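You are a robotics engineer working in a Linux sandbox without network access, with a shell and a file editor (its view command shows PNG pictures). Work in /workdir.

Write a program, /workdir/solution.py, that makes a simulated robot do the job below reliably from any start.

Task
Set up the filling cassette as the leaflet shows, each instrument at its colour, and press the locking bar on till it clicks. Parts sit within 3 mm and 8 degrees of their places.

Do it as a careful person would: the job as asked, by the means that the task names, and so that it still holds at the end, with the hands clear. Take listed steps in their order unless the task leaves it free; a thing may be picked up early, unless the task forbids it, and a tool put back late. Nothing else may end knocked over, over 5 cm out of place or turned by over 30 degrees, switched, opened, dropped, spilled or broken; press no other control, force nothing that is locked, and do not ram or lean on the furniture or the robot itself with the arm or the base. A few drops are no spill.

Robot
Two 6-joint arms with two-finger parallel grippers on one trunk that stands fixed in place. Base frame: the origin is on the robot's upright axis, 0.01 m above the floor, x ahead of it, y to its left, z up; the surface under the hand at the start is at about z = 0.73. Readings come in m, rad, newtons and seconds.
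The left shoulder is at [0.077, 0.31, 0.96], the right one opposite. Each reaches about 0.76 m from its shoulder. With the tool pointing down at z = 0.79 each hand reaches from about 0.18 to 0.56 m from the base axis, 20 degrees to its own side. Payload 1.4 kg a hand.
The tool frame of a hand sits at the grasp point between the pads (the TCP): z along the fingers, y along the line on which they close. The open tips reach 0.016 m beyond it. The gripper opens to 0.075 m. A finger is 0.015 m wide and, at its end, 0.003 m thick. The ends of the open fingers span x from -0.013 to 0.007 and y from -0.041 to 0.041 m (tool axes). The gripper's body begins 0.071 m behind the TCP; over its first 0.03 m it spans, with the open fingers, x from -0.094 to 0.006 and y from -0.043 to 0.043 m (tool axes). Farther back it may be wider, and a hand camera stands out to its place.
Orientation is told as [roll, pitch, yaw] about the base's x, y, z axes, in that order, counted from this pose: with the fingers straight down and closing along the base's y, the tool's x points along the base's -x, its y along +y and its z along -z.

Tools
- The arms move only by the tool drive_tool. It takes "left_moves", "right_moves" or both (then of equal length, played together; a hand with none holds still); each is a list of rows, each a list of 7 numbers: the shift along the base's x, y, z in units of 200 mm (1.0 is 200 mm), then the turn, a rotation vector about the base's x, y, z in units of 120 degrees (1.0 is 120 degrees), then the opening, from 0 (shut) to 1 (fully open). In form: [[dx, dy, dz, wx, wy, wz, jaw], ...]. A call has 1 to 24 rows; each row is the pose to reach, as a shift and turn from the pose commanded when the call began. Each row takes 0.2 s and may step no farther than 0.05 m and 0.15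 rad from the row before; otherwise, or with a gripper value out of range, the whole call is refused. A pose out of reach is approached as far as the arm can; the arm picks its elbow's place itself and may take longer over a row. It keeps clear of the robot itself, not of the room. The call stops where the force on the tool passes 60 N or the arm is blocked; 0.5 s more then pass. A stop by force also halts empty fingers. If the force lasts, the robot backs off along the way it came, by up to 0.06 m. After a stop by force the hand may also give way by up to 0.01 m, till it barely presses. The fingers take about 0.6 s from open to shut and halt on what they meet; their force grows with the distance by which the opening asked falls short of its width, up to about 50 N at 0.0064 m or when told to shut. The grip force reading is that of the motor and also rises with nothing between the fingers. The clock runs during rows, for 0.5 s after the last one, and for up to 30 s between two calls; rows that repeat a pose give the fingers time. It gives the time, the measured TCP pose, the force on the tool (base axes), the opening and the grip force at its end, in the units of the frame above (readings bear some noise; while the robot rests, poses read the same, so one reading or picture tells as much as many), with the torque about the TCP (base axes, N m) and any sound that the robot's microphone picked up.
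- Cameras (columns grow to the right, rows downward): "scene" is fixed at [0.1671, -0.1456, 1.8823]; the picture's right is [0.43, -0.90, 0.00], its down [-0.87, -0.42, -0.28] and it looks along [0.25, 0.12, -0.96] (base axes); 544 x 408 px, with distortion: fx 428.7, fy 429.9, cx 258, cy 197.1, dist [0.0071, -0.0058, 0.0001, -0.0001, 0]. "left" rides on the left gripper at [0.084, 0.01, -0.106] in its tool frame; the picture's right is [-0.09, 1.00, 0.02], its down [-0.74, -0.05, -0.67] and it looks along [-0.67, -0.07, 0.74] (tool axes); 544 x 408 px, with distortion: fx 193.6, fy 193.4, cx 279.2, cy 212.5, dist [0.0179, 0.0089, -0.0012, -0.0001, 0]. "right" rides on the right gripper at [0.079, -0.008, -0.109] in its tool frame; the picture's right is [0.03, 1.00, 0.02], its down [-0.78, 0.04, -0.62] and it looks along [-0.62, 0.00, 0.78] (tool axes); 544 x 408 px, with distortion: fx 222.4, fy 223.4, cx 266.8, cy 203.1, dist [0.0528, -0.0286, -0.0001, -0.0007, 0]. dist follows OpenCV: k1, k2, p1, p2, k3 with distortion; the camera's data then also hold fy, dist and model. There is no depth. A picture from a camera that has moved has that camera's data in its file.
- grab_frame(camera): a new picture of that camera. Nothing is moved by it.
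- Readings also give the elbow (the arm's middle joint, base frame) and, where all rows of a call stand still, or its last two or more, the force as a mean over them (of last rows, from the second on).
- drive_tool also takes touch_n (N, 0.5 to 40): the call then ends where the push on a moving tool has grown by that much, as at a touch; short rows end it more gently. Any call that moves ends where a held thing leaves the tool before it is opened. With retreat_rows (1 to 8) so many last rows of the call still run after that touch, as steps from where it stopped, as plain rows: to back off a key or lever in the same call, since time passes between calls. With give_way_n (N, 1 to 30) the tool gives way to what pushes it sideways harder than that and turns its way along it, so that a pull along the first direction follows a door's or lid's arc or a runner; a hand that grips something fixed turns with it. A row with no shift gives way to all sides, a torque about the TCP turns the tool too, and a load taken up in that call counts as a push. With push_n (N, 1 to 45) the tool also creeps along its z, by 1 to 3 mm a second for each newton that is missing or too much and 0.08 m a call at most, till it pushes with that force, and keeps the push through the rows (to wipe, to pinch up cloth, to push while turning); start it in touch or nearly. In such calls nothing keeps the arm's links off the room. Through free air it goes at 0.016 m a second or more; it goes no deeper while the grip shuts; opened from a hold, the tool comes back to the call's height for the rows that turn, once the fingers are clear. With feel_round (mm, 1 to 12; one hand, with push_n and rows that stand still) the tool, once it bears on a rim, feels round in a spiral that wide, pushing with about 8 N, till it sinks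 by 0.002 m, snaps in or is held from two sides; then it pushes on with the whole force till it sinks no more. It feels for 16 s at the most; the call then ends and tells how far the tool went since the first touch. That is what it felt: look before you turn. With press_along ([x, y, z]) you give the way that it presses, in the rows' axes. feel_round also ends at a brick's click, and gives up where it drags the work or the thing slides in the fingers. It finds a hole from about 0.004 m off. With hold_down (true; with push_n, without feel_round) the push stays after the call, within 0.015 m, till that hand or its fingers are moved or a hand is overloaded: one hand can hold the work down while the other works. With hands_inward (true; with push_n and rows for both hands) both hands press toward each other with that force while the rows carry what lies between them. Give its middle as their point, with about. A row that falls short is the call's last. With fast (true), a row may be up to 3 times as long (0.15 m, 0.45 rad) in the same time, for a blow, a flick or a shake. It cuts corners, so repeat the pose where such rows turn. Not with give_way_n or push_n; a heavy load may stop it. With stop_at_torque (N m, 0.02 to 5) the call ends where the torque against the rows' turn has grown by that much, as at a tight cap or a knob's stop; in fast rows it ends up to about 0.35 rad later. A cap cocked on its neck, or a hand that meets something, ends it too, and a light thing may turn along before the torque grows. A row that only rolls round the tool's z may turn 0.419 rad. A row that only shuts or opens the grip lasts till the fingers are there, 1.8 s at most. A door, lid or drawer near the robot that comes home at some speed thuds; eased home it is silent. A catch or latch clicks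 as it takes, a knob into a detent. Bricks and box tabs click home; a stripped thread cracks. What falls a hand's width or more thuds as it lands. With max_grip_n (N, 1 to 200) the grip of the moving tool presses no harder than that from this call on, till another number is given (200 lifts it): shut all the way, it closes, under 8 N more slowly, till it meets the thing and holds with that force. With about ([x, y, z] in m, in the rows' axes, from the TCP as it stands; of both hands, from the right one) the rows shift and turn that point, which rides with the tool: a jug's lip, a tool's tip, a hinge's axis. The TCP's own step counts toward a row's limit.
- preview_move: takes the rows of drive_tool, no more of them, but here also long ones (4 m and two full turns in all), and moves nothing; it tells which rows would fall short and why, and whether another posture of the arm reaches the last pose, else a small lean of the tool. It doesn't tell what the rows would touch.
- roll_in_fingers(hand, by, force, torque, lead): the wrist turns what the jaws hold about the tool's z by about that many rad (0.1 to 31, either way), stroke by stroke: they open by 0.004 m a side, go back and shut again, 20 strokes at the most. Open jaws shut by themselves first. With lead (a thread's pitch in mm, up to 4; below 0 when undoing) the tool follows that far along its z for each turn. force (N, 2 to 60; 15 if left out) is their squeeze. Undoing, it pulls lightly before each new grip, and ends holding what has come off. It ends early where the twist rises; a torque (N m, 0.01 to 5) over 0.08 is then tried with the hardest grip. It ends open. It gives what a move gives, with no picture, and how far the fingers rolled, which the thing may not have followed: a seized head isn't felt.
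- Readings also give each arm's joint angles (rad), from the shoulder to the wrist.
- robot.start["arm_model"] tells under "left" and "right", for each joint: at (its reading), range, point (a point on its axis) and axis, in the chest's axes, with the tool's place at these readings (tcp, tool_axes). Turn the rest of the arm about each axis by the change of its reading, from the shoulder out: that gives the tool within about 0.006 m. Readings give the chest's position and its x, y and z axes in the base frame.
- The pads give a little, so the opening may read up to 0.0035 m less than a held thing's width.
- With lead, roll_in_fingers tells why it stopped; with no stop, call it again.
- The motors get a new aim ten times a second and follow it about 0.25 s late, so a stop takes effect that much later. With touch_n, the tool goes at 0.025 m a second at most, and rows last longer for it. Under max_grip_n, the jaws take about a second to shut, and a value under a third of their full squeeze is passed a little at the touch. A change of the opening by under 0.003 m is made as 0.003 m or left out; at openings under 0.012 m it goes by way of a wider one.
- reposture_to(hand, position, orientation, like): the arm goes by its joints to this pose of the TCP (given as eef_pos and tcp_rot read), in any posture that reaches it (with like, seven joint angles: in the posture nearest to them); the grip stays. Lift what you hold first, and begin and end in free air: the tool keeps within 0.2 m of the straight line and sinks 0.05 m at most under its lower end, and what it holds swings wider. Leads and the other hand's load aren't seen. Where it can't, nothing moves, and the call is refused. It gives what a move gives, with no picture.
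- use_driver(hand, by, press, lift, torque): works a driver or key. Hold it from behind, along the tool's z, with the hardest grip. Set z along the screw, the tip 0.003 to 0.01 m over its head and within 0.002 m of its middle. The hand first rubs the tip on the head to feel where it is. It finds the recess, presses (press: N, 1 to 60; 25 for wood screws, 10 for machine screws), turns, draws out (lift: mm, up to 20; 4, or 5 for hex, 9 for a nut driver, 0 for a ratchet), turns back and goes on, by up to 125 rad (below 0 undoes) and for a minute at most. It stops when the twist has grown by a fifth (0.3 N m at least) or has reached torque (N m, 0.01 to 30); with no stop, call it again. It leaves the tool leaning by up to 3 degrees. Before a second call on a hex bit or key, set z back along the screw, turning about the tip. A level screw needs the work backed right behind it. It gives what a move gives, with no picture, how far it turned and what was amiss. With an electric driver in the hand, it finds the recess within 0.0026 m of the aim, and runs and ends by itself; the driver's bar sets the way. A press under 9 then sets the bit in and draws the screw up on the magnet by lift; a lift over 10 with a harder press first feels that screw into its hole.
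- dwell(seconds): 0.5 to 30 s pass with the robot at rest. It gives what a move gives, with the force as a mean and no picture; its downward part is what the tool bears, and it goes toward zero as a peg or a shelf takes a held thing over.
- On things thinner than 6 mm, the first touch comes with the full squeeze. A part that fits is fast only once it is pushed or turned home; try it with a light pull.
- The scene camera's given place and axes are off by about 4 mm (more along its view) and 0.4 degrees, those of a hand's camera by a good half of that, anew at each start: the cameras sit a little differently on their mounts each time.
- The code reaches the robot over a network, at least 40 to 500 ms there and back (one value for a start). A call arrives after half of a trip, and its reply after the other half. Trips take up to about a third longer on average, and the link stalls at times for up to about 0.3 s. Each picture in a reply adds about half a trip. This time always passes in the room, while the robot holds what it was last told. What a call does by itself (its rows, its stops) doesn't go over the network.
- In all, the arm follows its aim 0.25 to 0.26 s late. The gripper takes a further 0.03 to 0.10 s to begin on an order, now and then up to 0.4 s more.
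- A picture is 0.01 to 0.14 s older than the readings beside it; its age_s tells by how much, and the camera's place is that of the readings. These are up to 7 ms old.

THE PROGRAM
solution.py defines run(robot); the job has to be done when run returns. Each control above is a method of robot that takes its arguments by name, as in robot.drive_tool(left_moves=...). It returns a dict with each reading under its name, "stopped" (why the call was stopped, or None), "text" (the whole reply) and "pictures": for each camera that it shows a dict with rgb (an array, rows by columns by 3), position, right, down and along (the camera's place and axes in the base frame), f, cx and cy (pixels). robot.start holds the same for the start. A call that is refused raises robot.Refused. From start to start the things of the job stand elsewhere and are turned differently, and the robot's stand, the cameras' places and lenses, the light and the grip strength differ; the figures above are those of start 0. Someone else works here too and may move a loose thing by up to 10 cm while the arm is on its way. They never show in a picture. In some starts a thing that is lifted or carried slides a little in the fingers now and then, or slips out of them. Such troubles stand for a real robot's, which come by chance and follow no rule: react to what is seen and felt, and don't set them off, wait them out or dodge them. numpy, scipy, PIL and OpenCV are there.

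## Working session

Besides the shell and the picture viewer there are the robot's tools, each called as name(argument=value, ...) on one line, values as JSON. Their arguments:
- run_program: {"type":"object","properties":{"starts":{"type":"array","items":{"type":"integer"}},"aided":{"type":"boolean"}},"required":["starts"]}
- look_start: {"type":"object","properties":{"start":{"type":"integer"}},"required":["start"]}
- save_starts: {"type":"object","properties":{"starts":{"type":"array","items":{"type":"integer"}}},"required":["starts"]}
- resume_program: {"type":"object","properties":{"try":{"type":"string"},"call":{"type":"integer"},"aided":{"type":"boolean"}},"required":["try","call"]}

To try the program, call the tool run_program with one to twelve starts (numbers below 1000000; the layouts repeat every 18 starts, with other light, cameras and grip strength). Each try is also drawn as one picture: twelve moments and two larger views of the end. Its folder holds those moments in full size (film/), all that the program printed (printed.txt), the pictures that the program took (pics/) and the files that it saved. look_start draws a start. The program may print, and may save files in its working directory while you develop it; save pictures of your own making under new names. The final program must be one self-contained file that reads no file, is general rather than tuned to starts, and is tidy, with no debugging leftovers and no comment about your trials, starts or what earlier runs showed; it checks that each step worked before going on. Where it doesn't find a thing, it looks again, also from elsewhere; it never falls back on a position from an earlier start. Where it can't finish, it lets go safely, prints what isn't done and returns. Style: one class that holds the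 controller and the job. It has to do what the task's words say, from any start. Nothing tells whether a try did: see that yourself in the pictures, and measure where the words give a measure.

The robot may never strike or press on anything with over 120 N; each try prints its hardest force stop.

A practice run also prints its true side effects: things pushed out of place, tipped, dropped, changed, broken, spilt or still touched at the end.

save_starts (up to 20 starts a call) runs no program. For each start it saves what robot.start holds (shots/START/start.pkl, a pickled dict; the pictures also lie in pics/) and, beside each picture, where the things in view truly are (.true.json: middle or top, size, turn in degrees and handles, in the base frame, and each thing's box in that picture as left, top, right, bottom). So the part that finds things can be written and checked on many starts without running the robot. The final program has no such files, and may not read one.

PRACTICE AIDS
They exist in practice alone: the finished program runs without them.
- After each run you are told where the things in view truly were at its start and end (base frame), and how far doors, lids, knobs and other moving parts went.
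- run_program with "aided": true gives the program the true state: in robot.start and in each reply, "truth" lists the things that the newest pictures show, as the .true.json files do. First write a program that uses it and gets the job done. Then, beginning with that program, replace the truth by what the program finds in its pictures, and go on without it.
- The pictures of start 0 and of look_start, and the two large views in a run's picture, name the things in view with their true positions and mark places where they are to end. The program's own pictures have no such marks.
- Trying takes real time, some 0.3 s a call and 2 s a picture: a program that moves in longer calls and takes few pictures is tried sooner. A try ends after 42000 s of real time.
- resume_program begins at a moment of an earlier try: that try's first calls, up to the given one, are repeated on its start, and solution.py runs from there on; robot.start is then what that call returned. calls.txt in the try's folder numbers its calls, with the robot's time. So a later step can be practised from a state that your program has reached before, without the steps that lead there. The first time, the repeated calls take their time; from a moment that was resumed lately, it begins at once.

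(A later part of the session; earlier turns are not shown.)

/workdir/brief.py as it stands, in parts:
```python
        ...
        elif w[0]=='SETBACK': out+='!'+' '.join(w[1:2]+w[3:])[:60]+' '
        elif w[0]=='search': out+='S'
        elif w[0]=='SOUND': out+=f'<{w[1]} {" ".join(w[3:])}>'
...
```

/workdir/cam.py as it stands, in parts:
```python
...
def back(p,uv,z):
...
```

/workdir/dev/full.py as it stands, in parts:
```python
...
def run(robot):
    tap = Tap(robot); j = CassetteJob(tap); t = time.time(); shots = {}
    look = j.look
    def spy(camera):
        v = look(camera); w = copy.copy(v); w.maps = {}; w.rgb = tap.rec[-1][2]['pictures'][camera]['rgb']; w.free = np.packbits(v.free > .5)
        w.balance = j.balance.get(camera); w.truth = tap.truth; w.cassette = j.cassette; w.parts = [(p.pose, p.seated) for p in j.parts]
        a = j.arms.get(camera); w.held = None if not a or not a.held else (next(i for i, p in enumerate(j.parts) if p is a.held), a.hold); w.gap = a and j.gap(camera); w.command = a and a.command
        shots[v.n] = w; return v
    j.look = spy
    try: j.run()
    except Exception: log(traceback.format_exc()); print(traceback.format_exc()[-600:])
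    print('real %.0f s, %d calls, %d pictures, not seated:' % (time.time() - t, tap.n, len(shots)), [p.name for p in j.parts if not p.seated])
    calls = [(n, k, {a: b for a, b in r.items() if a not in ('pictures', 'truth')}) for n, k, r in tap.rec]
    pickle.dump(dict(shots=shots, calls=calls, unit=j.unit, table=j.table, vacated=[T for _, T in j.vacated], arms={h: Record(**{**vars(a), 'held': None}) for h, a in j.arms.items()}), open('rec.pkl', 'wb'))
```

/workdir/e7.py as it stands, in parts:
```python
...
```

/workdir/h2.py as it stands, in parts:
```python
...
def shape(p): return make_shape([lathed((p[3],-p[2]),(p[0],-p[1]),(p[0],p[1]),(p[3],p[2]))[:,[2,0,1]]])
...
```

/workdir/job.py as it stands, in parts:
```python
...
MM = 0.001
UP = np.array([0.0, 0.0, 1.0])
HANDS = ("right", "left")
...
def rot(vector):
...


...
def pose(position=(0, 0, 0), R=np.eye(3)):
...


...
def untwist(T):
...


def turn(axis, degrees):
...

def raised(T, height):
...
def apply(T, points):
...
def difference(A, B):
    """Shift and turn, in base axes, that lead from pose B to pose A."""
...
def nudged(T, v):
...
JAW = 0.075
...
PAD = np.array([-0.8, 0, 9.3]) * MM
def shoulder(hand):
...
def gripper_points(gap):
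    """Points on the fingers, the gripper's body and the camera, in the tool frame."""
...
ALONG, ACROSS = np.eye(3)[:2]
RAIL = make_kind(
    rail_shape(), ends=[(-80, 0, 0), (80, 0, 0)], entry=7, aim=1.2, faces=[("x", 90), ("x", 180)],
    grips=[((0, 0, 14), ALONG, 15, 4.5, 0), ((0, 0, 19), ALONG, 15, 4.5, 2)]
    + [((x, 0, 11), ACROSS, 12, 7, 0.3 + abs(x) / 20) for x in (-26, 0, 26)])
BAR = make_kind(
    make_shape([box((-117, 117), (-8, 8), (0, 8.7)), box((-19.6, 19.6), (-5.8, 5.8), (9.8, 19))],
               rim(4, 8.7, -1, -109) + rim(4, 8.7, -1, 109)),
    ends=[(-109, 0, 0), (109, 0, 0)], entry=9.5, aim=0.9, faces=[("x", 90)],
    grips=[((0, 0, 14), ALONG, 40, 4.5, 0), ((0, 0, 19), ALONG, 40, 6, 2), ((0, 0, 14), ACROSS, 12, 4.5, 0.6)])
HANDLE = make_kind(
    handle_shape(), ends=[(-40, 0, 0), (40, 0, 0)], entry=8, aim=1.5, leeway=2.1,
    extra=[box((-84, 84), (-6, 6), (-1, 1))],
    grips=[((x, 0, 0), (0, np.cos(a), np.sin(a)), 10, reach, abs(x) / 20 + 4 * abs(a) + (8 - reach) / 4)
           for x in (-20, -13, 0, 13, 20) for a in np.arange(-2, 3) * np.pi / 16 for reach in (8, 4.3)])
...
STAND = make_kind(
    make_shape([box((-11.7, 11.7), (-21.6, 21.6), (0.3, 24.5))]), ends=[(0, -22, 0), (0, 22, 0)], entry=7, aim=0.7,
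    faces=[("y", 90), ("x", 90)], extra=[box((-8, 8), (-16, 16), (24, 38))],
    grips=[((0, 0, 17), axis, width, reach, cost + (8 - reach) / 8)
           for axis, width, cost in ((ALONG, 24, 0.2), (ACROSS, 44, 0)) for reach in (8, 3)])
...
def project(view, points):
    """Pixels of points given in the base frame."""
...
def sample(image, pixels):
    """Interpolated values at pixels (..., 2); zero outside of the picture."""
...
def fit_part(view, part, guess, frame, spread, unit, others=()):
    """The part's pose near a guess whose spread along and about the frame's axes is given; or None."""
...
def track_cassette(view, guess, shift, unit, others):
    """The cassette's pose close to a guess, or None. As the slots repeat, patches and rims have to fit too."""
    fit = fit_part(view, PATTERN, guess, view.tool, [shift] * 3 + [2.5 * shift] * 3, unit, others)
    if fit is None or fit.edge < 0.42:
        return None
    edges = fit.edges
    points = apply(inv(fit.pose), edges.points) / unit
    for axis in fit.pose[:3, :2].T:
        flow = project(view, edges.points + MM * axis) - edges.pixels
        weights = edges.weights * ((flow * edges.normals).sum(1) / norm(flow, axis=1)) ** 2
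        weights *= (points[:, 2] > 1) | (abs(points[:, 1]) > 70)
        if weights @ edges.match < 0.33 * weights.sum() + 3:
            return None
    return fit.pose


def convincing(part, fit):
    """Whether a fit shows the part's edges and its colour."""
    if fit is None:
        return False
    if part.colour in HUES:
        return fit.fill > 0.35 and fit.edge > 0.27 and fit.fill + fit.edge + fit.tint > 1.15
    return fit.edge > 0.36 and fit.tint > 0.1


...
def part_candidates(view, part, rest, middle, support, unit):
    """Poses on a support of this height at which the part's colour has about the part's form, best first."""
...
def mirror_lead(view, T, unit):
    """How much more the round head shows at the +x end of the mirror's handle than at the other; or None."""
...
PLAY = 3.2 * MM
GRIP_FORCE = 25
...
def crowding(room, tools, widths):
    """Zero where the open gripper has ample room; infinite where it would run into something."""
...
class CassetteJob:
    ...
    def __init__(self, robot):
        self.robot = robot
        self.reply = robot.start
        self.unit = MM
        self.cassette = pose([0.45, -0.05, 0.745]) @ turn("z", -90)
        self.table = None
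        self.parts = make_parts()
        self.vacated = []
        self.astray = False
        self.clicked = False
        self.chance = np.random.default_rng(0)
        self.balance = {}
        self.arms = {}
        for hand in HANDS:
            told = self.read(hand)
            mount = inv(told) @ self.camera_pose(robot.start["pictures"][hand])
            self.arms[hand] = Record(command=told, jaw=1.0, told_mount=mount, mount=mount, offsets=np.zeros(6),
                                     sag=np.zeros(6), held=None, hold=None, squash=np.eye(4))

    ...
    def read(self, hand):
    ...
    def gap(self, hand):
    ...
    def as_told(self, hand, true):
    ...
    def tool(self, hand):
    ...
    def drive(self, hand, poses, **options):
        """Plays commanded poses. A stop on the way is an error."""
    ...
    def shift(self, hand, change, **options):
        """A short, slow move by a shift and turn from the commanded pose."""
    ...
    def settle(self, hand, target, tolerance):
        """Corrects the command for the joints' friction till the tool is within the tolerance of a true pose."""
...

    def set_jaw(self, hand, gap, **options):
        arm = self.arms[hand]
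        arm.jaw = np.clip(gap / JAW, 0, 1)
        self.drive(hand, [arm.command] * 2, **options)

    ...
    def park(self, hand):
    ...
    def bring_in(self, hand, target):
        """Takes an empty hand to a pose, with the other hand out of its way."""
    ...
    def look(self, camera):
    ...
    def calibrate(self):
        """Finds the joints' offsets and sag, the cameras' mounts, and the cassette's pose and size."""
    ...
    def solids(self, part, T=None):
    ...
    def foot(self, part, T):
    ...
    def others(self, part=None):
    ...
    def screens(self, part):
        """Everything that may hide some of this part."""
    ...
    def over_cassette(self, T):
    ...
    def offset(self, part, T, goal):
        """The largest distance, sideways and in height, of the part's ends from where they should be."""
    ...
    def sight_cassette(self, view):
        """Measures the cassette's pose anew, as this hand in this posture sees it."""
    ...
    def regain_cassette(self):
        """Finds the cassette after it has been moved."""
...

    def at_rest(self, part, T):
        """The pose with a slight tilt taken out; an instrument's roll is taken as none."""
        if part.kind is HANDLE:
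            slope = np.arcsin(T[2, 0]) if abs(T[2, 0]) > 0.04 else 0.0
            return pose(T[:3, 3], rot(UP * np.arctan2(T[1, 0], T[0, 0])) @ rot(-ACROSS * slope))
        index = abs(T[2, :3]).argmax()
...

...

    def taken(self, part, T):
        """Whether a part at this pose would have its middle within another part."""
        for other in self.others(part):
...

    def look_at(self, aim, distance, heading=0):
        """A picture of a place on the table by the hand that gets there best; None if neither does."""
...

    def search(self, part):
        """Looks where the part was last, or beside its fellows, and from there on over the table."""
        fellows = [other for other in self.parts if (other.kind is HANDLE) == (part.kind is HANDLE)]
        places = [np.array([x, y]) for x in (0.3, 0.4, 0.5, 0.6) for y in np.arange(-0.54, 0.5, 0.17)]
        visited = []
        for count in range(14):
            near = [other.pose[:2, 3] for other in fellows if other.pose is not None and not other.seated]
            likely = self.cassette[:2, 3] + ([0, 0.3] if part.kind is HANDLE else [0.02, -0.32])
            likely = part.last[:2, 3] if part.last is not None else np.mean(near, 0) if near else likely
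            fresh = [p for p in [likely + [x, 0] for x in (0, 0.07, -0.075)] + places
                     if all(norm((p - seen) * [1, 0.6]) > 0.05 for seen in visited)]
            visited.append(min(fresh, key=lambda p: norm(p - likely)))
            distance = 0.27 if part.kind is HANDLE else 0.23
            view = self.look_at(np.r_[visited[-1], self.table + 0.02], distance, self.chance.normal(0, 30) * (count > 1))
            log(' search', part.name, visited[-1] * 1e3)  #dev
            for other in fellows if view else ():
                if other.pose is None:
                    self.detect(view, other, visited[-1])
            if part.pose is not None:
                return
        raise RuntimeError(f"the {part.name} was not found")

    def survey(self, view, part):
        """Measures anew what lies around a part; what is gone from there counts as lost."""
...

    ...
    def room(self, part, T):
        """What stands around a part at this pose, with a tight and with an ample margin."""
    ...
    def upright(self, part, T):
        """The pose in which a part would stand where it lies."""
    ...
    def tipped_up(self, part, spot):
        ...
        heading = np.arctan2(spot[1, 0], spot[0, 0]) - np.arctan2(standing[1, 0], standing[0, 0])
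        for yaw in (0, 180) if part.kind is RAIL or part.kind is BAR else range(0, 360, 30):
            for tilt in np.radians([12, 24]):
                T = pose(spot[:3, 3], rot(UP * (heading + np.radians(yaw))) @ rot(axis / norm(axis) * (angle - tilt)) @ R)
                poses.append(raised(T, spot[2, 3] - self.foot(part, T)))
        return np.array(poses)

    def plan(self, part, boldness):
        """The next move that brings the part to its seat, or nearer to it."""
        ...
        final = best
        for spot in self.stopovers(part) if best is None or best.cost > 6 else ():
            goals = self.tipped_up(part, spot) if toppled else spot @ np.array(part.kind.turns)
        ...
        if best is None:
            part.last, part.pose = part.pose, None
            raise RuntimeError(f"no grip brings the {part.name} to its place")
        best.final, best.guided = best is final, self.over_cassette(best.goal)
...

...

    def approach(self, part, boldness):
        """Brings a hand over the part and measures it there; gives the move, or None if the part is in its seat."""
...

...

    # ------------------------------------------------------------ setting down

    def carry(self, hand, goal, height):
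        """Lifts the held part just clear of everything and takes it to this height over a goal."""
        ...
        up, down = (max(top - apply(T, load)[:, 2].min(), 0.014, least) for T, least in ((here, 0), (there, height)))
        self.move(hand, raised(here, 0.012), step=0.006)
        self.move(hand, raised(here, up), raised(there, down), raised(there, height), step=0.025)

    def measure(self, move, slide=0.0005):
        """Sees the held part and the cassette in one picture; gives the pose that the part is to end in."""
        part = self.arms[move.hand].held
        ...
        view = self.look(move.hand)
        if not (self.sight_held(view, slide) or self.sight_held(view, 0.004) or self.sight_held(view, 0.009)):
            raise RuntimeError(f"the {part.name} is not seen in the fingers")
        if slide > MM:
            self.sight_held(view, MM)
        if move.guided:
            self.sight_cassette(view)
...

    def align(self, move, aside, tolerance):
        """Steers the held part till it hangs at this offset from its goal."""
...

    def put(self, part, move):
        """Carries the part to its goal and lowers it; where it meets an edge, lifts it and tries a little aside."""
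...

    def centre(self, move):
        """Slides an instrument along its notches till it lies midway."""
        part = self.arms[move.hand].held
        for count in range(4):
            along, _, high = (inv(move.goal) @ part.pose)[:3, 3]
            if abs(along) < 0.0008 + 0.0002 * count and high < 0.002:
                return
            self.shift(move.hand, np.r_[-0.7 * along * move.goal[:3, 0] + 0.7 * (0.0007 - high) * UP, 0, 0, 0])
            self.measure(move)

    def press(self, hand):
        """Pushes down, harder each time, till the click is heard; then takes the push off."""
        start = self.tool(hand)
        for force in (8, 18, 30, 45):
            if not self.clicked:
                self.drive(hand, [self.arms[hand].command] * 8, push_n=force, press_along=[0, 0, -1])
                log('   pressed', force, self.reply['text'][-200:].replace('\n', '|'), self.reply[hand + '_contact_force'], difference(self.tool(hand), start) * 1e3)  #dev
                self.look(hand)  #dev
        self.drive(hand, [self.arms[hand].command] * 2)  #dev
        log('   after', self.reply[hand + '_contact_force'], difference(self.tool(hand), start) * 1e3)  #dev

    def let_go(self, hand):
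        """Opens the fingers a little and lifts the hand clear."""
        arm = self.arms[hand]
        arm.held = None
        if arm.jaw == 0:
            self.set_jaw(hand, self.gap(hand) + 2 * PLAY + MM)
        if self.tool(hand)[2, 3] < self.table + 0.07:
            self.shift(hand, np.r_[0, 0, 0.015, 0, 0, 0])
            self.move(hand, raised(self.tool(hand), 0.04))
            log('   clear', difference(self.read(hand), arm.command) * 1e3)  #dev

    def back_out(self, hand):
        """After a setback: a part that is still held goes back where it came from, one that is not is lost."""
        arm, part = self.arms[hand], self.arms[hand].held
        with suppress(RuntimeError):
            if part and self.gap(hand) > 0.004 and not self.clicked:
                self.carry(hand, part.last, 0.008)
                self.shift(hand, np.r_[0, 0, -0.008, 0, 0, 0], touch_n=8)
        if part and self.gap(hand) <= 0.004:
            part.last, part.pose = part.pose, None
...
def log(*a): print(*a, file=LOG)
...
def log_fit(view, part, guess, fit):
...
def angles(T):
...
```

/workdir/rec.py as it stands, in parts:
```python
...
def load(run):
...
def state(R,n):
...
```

View /workdir/v/a.png

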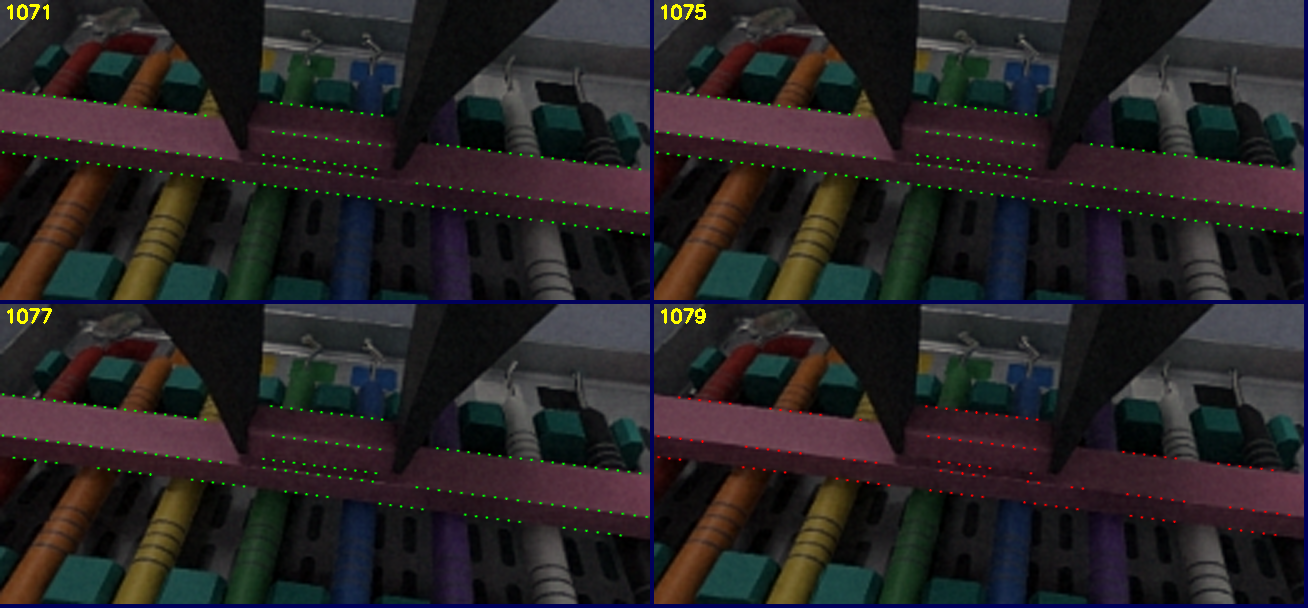

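```bash
cd /workdir && cp -r src src_v2 && python3 - <<'E'
def sub(p,pairs):
    s=open(p).read()
    for a,b in pairs:
        assert s.count(a)==1,(p,a[:60],s.count(a))
        s=s.replace(a,b)
    open(p,'w').write(s)
def between(p,a,b,new):
    s=open(p).read(); i=s.index(a); k=s.index(b,i) if b else len(s)
    open(p,'w').write(s[:i]+new+s[k:])
open('ed.py','w').write('''def sub(p,*pairs):
    p='src/'+p+'.py'; s=open(p).read()
    for a,b in zip(pairs[::2],pairs[1::2]):
        assert s.count(a)==1,(p,a[:60],s.count(a))
        s=s.replace(a,b)
    open(p,'w').write(s)
def between(p,a,b,new):
    p='src/'+p+'.py'; s=open(p).read(); i=s.index(a); k=s.index(b,i) if b else len(s)
    open(p,'w').write(s[:i]+new+s[k:])
''')
E
python3 - <<'E'
from ed import *
sub('2b_parts','''    points = apply(inv(fit.pose), edges.points) / unit
    for axis''','''    points = apply(inv(fit.pose), edges.points) / unit
    least = 0.17 + 35 * min(norm(difference(fit.pose, guess)[:2]), 0.0055)
    for axis''','''< 0.33 * weights.sum() + 3:''','''< least * (weights.sum() + 5):''',
'''        return fit.fill > 0.35 and fit.edge > 0.27 and fit.fill + fit.edge + fit.tint > 1.15
    return fit.edge > 0.36 and fit.tint > 0.1
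''','''        return fit.fill > 0.2 and fit.edge > 0.25 and fit.fill + merit(fit) > 1.05
    return fit.edge > 0.36 and fit.tint > 0.07 and merit(fit) > 0.52
''','''def convincing(part, fit):''','''def merit(fit):
    return fit.edge + fit.tint if fit else -1.0


def convincing(part, fit):''')
open('src/2b_parts.py','a').write('''

def by_the_burs(view, T, unit):
    """The bur stand's pose, turned so that its burs are on the face where they show."""
    burs = np.array([(x, y, z) for x in (-5, 5) for y in (-14, 0, 14) for z in range(25, 38, 2)]) * unit
    middle = pose(UP * 12.4 * unit)
    poses, contrasts = [T @ middle @ turn("y", angle) @ inv(middle) for angle in (0, 90, 180, 270)], []
    for option in poses:
        aside = np.cross(option[:3, 2], option[:3, 3] - view.camera[:3, 3])
        points = apply(option, burs) + aside / norm(aside) * unit * [[[-2.5]], [[0]], [[2.5]]]
        left, bur, right = np.log(sample(view.rgb[..., 0], project(view, points)) + 25)
        contrasts.append(max(np.mean(np.minimum(left, right) - bur), 0) + 0.01 * option[2, 2] * (len(contrasts) > 0))
    return poses[np.argmax(contrasts + np.eye(4)[0] * 0.05)]
''')
sub('2b_parts',' + 0.01 * option[2, 2] * (len(contrasts) > 0))',')')
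sub('3a_job','held=None, hold=None, squash=np.eye(4))','held=None, hold=None, anchor=None, bias=None, lifted=False)',
'''    def set_jaw(''','''    def sink(self, hand, target):
        """Lowers the tool to a true pose; the command leads by as much as friction holds the arm back."""
        change = difference(target, self.tool(hand)) / 2
        change[2] = self.as_told(hand, target)[2, 3] - self.arms[hand].command[2, 3] - 1.2 * MM
        self.shift(hand, change)

    def set_jaw(''')
between('3b_job','    def at_rest(','    def taken(','''    def at_rest(self, part, T, limit=0.03):
        """The pose with a tilt under the limit taken out; an instrument's roll is taken as none."""
        if part.kind is HANDLE:
            slope = np.arcsin(T[2, 0]) if abs(T[2, 0]) > limit else 0.0
            return pose(T[:3, 3], rot(UP * np.arctan2(T[1, 0], T[0, 0])) @ rot(-ACROSS * slope))
        index = abs(T[2, :3]).argmax()
        lean = np.cross(T[:3, index] * np.sign(T[2, index]), UP)
        middle = pose(part.kind.shape.points.mean(0) * self.unit)
        return nudged(T @ middle, np.r_[0, 0, 0, lean]) @ inv(middle) if norm(lean) < limit else T

    def refit(self, view, part, guess, shift, rise=0.003, tilt=0.005):
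        """A convincing fit of a lying part within about this shift, rise and tilt of a guess; or None."""
        guess = self.at_rest(part, guess)
        corners = part.kind.shape.corners * self.unit
        yaw = 1e-4 if len(part.turns) > 2 and abs(guess[2, 2]) > 0.9 else min(shift / corners.max(), 0.15)
        frame = guess if part.kind is HANDLE else pose(apply(guess, corners.mean(0)))
        spread = [shift, shift, rise, 1e-4 if part.kind is HANDLE else tilt, tilt, yaw]
        fit = fit_part(view, part, guess, frame, spread, self.unit, self.screens(part))
        log_fit(view, part, guess, fit)  #dev
        if fit and part.kind is STAND:
            fit.pose = by_the_burs(view, fit.pose, self.unit)
        return fit if convincing(part, fit) else None

    def locate(self, view, part, shift):
        """Measures the pose of a lying part from close by; gives how far it is from where it was thought to be."""
        before, level = part.pose, self.at_rest(part, part.pose, 0.5)
        fits = [self.refit(view, part, level, shift, min(shift, 0.003))]
        if not fits[0] or fits[0].edge < 0.5 or not np.allclose(level, self.at_rest(part, before)):
            fits += [self.refit(view, part, level, 2 * shift), self.refit(view, part, before, shift, shift, 30 * shift)]
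        best = fits[np.argmax([merit(fit) - 0.05 * rank for rank, fit in enumerate(fits)])]
        part.last, part.pose = before, best and best.pose
        if best is None:
            raise RuntimeError(f"the {part.name} is not where it was")
        return max(self.offset(part, part.pose, before))

    def judge(self, view, part, leeway):
        """Looks whether a part is in its seat; it counts as seated within the leeway of its place."""
        seat = self.seat(part)
        fit, loose = (fit_part(view, part, seat, seat, [0.002, 0.0015, rise, 15 * rise, 15 * rise, 0.015], self.unit,
                               self.screens(part)) for rise in (0.00005, 0.003))
        log_fit(view, part, seat, fit); log_fit(view, part, seat, loose)  #dev
        inside = convincing(part, fit) and (abs((inv(seat) @ fit.pose)[:2, 3]) < [0.007, 0.003]).all()
        if inside and loose and loose.edge > fit.edge + 0.06:
            inside = self.offset(part, loose.pose, seat)[1] < 0.0035
        if inside and part.kind is STAND:
            inside = by_the_burs(view, fit.pose, self.unit)[2, 2] > 0.9
        part.seated = inside and norm(difference(fit.pose, seat)[:3]) < leeway
        log('  JUDGE', view.n, part.name, part.seated, fit and untwist(inv(seat) @ fit.pose)[:3] * 1e3, fit and '%.2f' % fit.edge)  #dev
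        if inside:
            part.pose = fit.pose
        return inside

    def detect(self, view, part, around, toppled):
        """Looks for a part anywhere in a picture of a place; for a small one, toppled only if so told."""
        best, lead = None, 0
        for rest in part.kind.rests if toppled or part.kind in (RAIL, BAR) else part.kind.rests[:1]:
            for support in (16, 3) if part.kind is HANDLE else (5,):
                for T in part_candidates(view, part, rest, around, self.table + support * self.unit, self.unit):
                    for tilt in (0.005, 0.15) if toppled else (0.005,):
                        fit = self.refit(view, part, T, 0.005, 0.003 + 0.03 * tilt, tilt)
                        score = merit(fit) + 0.1 * rest[2, 2] - 0.7 * tilt
                        if score > lead and fit.share > (0.5 if toppled else 0.7) and self.possible(part, fit.pose):
                            best, lead = fit.pose, score
        if best is not None and len(part.turns) == 1:
            lead = mirror_lead(view, self.at_rest(part, best), self.unit)
            log('    mirror', lead)  #dev
            best = None if lead is None or abs(lead) < 0.03 else best @ turn("z", 0 if lead > 0 else 180)
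        if best is not None:
            part.pose = self.at_rest(part, best)
            log('  found', view.n, part.name, best[:3, 3] * 1e3, best[2, :3])  #dev

''')
sub('3b_job','part.kind in (RAIL, BAR)','part.kind is RAIL or part.kind is BAR')
between('3b_job','    def taken(','    def look_at(','''    def possible(self, part, T):
        """Whether a part could lie at this pose: about on the table, within reach, and not inside another part."""
        for other in self.others(part):
            corners = other.kind.shape.corners
            middle = apply(inv(other.pose) @ T, part.kind.shape.corners.mean(0) * self.unit) / self.unit
            if ((middle > corners.min(0) - 2) & (middle < corners.max(0) + 2)).all():
                return False
        reach = min(norm((T[:3, 3] - shoulder(hand))[:2]) for hand in HANDS)
        return reach < 0.72 and -0.008 < self.foot(part, T) - self.table < 0.04

''')
between('3b_job','    def search(','    def survey(','''    def search(self, part):
        """Looks where the part was last, or beside its fellows, and from there on over the table."""
        fellows = [other for other in self.parts if (other.kind is HANDLE) == (part.kind is HANDLE)]
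        places = [np.array([x, y]) for x in (0.3, 0.42, 0.54) for y in np.arange(-0.54, 0.5, 0.17)]
        visited = []
        for count in range(16):
            near = [other.pose[:2, 3] for other in fellows if other.pose is not None and not other.seated]
            likely = self.cassette[:2, 3] + ([0, 0.3] if part.kind is HANDLE else [0.02, -0.32])
            likely = part.last[:2, 3] if part.last is not None else np.mean(near, 0) if near else likely
            fresh = [p for p in [likely + [x, 0] for x in (0, 0.07, -0.075)] + places
                     if all(norm((p - seen) * [1, 0.6]) > 0.05 for seen in visited)]
            visited.append(min(fresh, key=lambda p: norm(p - likely)))
            distance = 0.19 if part.last is not None and count == 0 else 0.27 if part.kind is HANDLE else 0.23
            view = self.look_at(np.r_[visited[-1], self.table + 0.02], distance, self.chance.normal(0, 30) * (count > 1))
            log(' search', part.name, visited[-1] * 1e3)  #dev
            for other in fellows if view else ():
                if other.pose is None:
                    self.detect(view, other, visited[-1], other is part and (part.last is not None or count > 6))
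            if part.pose is not None:
                return
        raise RuntimeError(f"the {part.name} was not found")

''')
sub('3b_job','''            for tilt in np.radians([12, 24]):
                T = pose(spot[:3, 3], rot(UP * (heading + np.radians(yaw))) @ rot(axis / norm(axis) * (angle - tilt)) @ R)
''','''            for tilt in np.radians([25, 35, 42] if part.kind is BAR else [12, 24]):
                T = pose(spot[:3, 3], rot(UP * (heading + np.radians(yaw))) @ rot(axis / norm(axis) * (angle - tilt)) @ R)
''','best.cost > 6 else','best.cost > 4.5 else','''            part.last, part.pose = part.pose, None
            raise RuntimeError(f"no grip''','''            raise RuntimeError(f"no grip''')
sub('1b_shapes','abs(x) / 20 + 4 * abs(a) + (8 - reach) / 4)','abs(x) / 20 + 4 * abs(a) + (8 - reach) * (10 + abs(x)) / 40)','leeway=2.1','leeway=1.5')
between('3c_job','    def approach(','    # ------------------------------------------------------------ setting down','''    def near_seat(self, part):
        return max(self.offset(part, part.pose, self.seat(part))) < 0.008

    def approach(self, part, boldness):
        """Brings a hand over the part and measures it there; gives the move."""
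        for _ in range(3):
            move = self.plan(part, boldness)
            log('PLAN', self.robot.n, part.name, move.hand, angles(part.pose @ move.grip), '>', angles(move.goal @ move.grip), 'cost %.1f' % move.cost, apply(move.grip, PAD) * 1e3, '' if move.final else move.goal[:3, 3] * 1e3)  #dev
            self.bring_in(move.hand, raised(part.pose @ move.grip, 0.055))
            view = self.look(move.hand)
            if self.over_cassette(part.pose):
                self.sight_cassette(view)
            move.inside = self.near_seat(part) and self.judge(view, part, 0)
            moved = 0 if move.inside else self.locate(view, part, 0.004)
            self.survey(view, part)
            crowded = crowding(self.room(part, part.pose), (part.pose @ move.grip)[None], np.array([move.width]))
            if moved < 0.008 and np.isfinite(crowded):
                return move
        raise RuntimeError(f"the {part.name} could not be measured")

    def pick(self, part, move):
        hand, arm = move.hand, self.arms[move.hand]
        arm.jaw = (move.width + 2 * PLAY) / JAW
        tip = apply(part.pose @ move.grip, gripper_points(move.width))[:, 2].min()
        above = np.vstack(self.solids(part))[:, 2].max() - tip + 0.005
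        self.move(hand, raised(part.pose @ move.grip, above + 0.002), step=0.015)
        if move.inside:
            self.sight_cassette(self.look(hand))
        elif self.locate(self.look(hand), part, 0.0015) > 0.006:
            raise RuntimeError(f"the {part.name} has moved")
        grasp = part.pose @ move.grip
        self.settle(hand, raised(grasp, above), 0.001)
        self.sink(hand, raised(grasp, 0.0005))
        self.settle(hand, grasp, 0.0009)
        log('   at grasp', difference(self.tool(hand), grasp) * 1e3)  #dev
        if self.tool(hand)[2, 3] > grasp[2, 3] + 0.003:
            raise RuntimeError(f"the fingers did not get round the {part.name}")
        self.set_jaw(hand, 0, max_grip_n=GRIP_FORCE)
        log('   gap %.1f' % ((self.gap(hand) - move.width) * 1e3), self.reply[hand + '_grip_force'])  #dev
        if abs(self.gap(hand) - move.width + MM) > 3.5 * MM:
            raise RuntimeError(f"the {part.name} is not in the fingers")
        view = self.look(hand)
        if move.inside:
            self.sight_cassette(view)
        part.last = part.pose
        self.take_hold(view, part, move.grip)
        if not self.over_cassette(part.last) and not any(norm(T - part.last) < 0.02 for _, T in self.vacated):
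            self.vacated.append((part.kind, self.at_rest(part, part.last) if part.kind is HANDLE
                                 else self.upright(part, part.last)))

    def fit_held(self, view, slide):
        """A fit of the held part, which may have slid in the fingers by about this much; or None."""
        arm = self.arms[view.name]
        part, guess = arm.held, view.tool @ arm.anchor
        spread = [slide, 0.3 * min(slide, 0.002), slide, 0.01, 25 * slide, 0.01]
        fit = fit_part(view, part, guess, view.tool @ pose(PAD), spread, self.unit, self.screens(part))
        log_fit(view, part, guess, fit)  #dev
        return fit if convincing(part, fit) else None

    def take_hold(self, view, part, grip):
        """Notes how a part sits in the fingers. Its distance stays as it was measured, as a soft part shrinks."""
        arm = self.arms[view.name]
        hold = inv(view.tool) @ part.pose
        hold = pose(-ACROSS * apply(hold @ grip, PAD)[1]) @ hold
        arm.held, arm.anchor, arm.lifted = part, hold, False
        for slide in (0.003, 0.001) if part.kind is RAIL else (0.001,):
            fit = self.fit_held(view, slide)
            arm.anchor = inv(view.tool) @ fit.pose if fit else arm.anchor
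        sight = (PAD - arm.mount[:3, 3]) / norm(PAD - arm.mount[:3, 3])
        arm.bias = pose(sight * (sight @ (apply(hold @ grip, PAD) - apply(arm.anchor @ grip, PAD))))
        arm.hold = arm.bias @ arm.anchor
        log('   bias', arm.bias[:3, 3] * 1e3)  #dev

    def sight_held(self, view):
        """Measures how the part sits in the fingers now. It counts as slid only where that fits clearly better."""
        arm = self.arms[view.name]
        best = self.fit_held(view, 0.0007)
        for slide in (0.003, 0.009):
            fit = self.fit_held(view, slide)
            if merit(fit) > max(merit(best) + 0.1, 0.7):
                best, arm.anchor = fit, inv(view.tool) @ fit.pose
                log('   SLID', view.n)  #dev
        arm.hold = arm.bias @ (inv(view.tool) @ best.pose if best else arm.anchor)
        arm.held.pose = view.tool @ arm.hold

''')
sub('3c_job','''        self.move(hand, raised(here, 0.012), step=0.006)
''','''        arm.lifted = True
        self.move(hand, raised(here, 0.012), step=0.006)
''','def measure(self, move, slide=0.0005):','def measure(self, move):',
'''; gives the pose that the part is to end in."""''',''', and from that the pose that the part is to end in."""''',
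'''        if not (self.sight_held(view, slide) or self.sight_held(view, 0.004) or self.sight_held(view, 0.009)):
            raise RuntimeError(f"the {part.name} is not seen in the fingers")
        if slide > MM:
            self.sight_held(view, MM)
''','''        self.sight_held(view)
''')
between('3c_job','    def put(','    def centre(','''    def lower(self, part, move):
        """Carries the part to its goal and lowers it; where it meets an edge, lifts it and tries a little aside."""
        hand, arm, entry = move.hand, self.arms[move.hand], part.kind.entry * self.unit
        self.carry(hand, move.goal, entry + 0.016)
        for aside in (0, 0, 1.2 * MM, -1.2 * MM):
            self.measure(move)
            self.align(move, UP * (entry + 0.003) + aside * self.tool(hand)[:3, 0],
                       part.kind.aim * MM if move.guided else 2 * MM)
            self.sink(hand, move.goal @ inv(arm.hold))
            self.measure(move)
            sideways, vertical = self.offset(part, part.pose, move.goal)
            log('   down %.1f %.1f' % (sideways * 1e3, vertical * 1e3), self.reply[hand + '_contact_force'])  #dev
            if vertical < entry - 0.0028 or self.clicked or not move.final:
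                arm.lifted = False
                return
            self.shift(hand, np.r_[0, 0, entry + 0.006, 0, 0, 0])
        raise RuntimeError(f"the {part.name} does not go in")

    def put(self, part, move):
        """Sets the held part down where the move ends. One that is in its seat already need not be lifted."""
        if not (move.final and move.inside and (part.kind is HANDLE or part.kind is BAR)):
            self.lower(part, move)
        if part.kind is BAR and move.final:
            self.press(move.hand)
        elif part.kind is HANDLE and move.final:
            self.centre(move)
        self.let_go(move.hand)

''')
between('3c_job','    def centre(',None,'''    def centre(self, move):
        """Slides an instrument along its notches till it lies midway."""
        part = self.arms[move.hand].held
        for count in range(5):
            seat = self.seat(part)
            along, _, high = (inv(seat) @ part.pose)[:3, 3]
            if abs(along) < 0.0006 + 0.0001 * count and high < 0.002:
                return
            self.shift(move.hand, np.r_[-0.7 * along * seat[:3, 0] + 0.7 * (0.0007 - high) * UP, 0, 0, 0])
            self.measure(move)

    def press(self, hand):
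        """Pushes down, harder each time, till the click is heard; then takes the push off."""
        arm = self.arms[hand]
        self.set_jaw(hand, 0, max_grip_n=200)
        for force in (8, 18, 30, 45):
            if not self.clicked:
                self.drive(hand, [arm.command] * 8, push_n=force, press_along=[0, 0, -1])
                log('   pressed', force, self.reply[hand + '_contact_force'], difference(self.read(hand), arm.command) * 1e3)  #dev
        for depth in () if self.clicked else (0.004, 0.004, -0.008):
            self.shift(hand, np.r_[0, 0, -depth, 0, 0, 0])
            log('   pressed', 50, self.reply[hand + '_contact_force'], difference(self.read(hand), arm.command) * 1e3)  #dev
        self.drive(hand, [arm.command] * 12, push_n=2, press_along=[0, 0, -1])
        log('   after', self.reply[hand + '_contact_force'], difference(self.read(hand), arm.command) * 1e3); self.look(hand)  #dev

    def let_go(self, hand):
        """Opens the fingers a little and lifts the hand clear."""
        arm = self.arms[hand]
        arm.held = None
        if arm.jaw == 0:
            self.set_jaw(hand, self.gap(hand) + 2 * PLAY + MM)
        if self.tool(hand)[2, 3] < self.table + 0.07:
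            self.shift(hand, np.r_[0, 0, 0.015, 0, 0, 0])
            self.move(hand, raised(self.tool(hand), 0.04))
            log('   clear', difference(self.read(hand), arm.command) * 1e3)  #dev

    def back_out(self, hand):
        """After a setback: a part that is still carried goes back where it came from, and the hand lets go."""
        arm = self.arms[hand]
        with suppress(RuntimeError):
            if arm.held and arm.lifted and self.gap(hand) > 0.004:
                self.carry(hand, arm.held.last, 0.008)
                self.shift(hand, np.r_[0, 0, -0.008, 0, 0, 0], touch_n=8)
        for _ in range(2):
            with suppress(RuntimeError):
                return self.let_go(hand)

    # ------------------------------------------------------------ the steps

    def inspect(self, place):
        """A picture from above of a place in the cassette, with the cassette measured in it."""
        aim = apply(self.cassette, np.array([place[0], place[1], 15]) * self.unit)
        view = self.look_at(aim, 0.19) or self.look_at(aim, 0.26)
        if view is None:
            raise RuntimeError("the cassette is out of reach")
        self.sight_cassette(view)
        return view

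    def install(self, part):
        """Brings a part to its seat, in as many moves as it takes, and sees that it sits there."""
        setbacks = 0
        for count in range(10):
            try:
                if self.astray:
                    self.regain_cassette()
                if part.pose is None:
                    self.search(part)
                move = self.approach(part, 0.4 * setbacks)
                self.clicked = False
                self.pick(part, move)
                self.put(part, move)
                if move.final:
                    view = self.inspect(part.place)
                    if not self.judge(view, part, min(part.kind.leeway + 0.15 * count, 2.7) * MM):
                        self.locate(view, part, 0.004)
            except RuntimeError as error:
                log('SETBACK', self.robot.n, error)  #dev
                part.trouble, setbacks = str(error), setbacks + 1
                for hand in HANDS:
                    self.back_out(hand)
                if part.pose is not None:
                    part.last, part.pose = part.pose, None
            if part.kind is BAR:
                part.seated = self.clicked
            if part.seated or setbacks > 5:
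                return

    def review(self):
        """Looks over the whole cassette: is each part still in its seat?"""
        spots = np.array([-76, 28, 110])
        for x in spots:
            view = self.inspect([x, 0])
            for part in self.parts:
                if part.seated and x == spots[abs(spots - part.place[0]).argmin()]:
                    self.judge(view, part, 2.8 * MM)

    def run(self):
        self.calibrate()
        for part in self.parts:
            if part.pose is None:
                self.search(part)
        for _ in range(1):
            for part in self.parts[:-1]:
                if not part.seated:
                    self.install(part)
            self.review()
            if all(part.seated for part in self.parts[:-1]):
                break
        self.install(self.parts[-1])
        for hand in HANDS:
            self.park(hand)
''')
E
sed -i "s/    except Exception: log(traceback/    except Exception: log(traceback/; s/^    print('real/    j.look('scene')\n    print('real/" dev/full.py; sed -i "s/elif w\[0\]=='search'/elif w[0]=='SLID': out+='~'\n        elif w[0]=='search'/" brief.py; ./build.sh full && python3 e7.py | grep -v "^    fit" | cut -c1-200; cat > e9.py <<'E'
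from rec import *
import job; job.log_fit=lambda *a:0
R=load('011_start5'); j,v=state(R,809); p=j.parts[13]; j.detect(v,p,np.array([.465,-.305]),False); j.vacated=[(RAIL,T) for T in R.vacated[:2]]
t=time.time(); m=j.plan(p,0); print(time.time()-t,angles(p.pose@m.grip),angles(m.goal@m.grip),m.cost,m.goal)
E
python3 e9.py
```

```text
{'name': 'locking bar', 'centre': [0.465, -0.305, 0.757], 'size': [0.242, 0.017, 0.021], 'yaw': 92.0, 'tilt': 90, 'foot_top_z': [0.749, 0.765]}
  found 809 locking bar [ 446.  -310.3  754. ] [-0.  1.  0.]
0.19404125213623047 yaw 2 pitch -10 roll -0 yaw 2 pitch 38 roll -0 6.9193828020063854 [[-0.  -0.7  0.7  0.4]
 [ 1.  -0.   0.  -0.3]
 [-0.   0.7  0.7  0.8]
 [ 0.   0.   0.   1. ]]Traceback (most recent call last):
  File "/workdir/e7.py", line 4, in <module>
    j.detect(v,p,np.array(t['centre'][:2])); j.vacated=[(RAIL,T) for T in R.vacated[:2]]
    ~~~~~~~~^^^^^^^^^^^^^^^^^^^^^^^^^^^^^^^
TypeError: CassetteJob.detect() missing 1 required positional argument: 'toppled'
```

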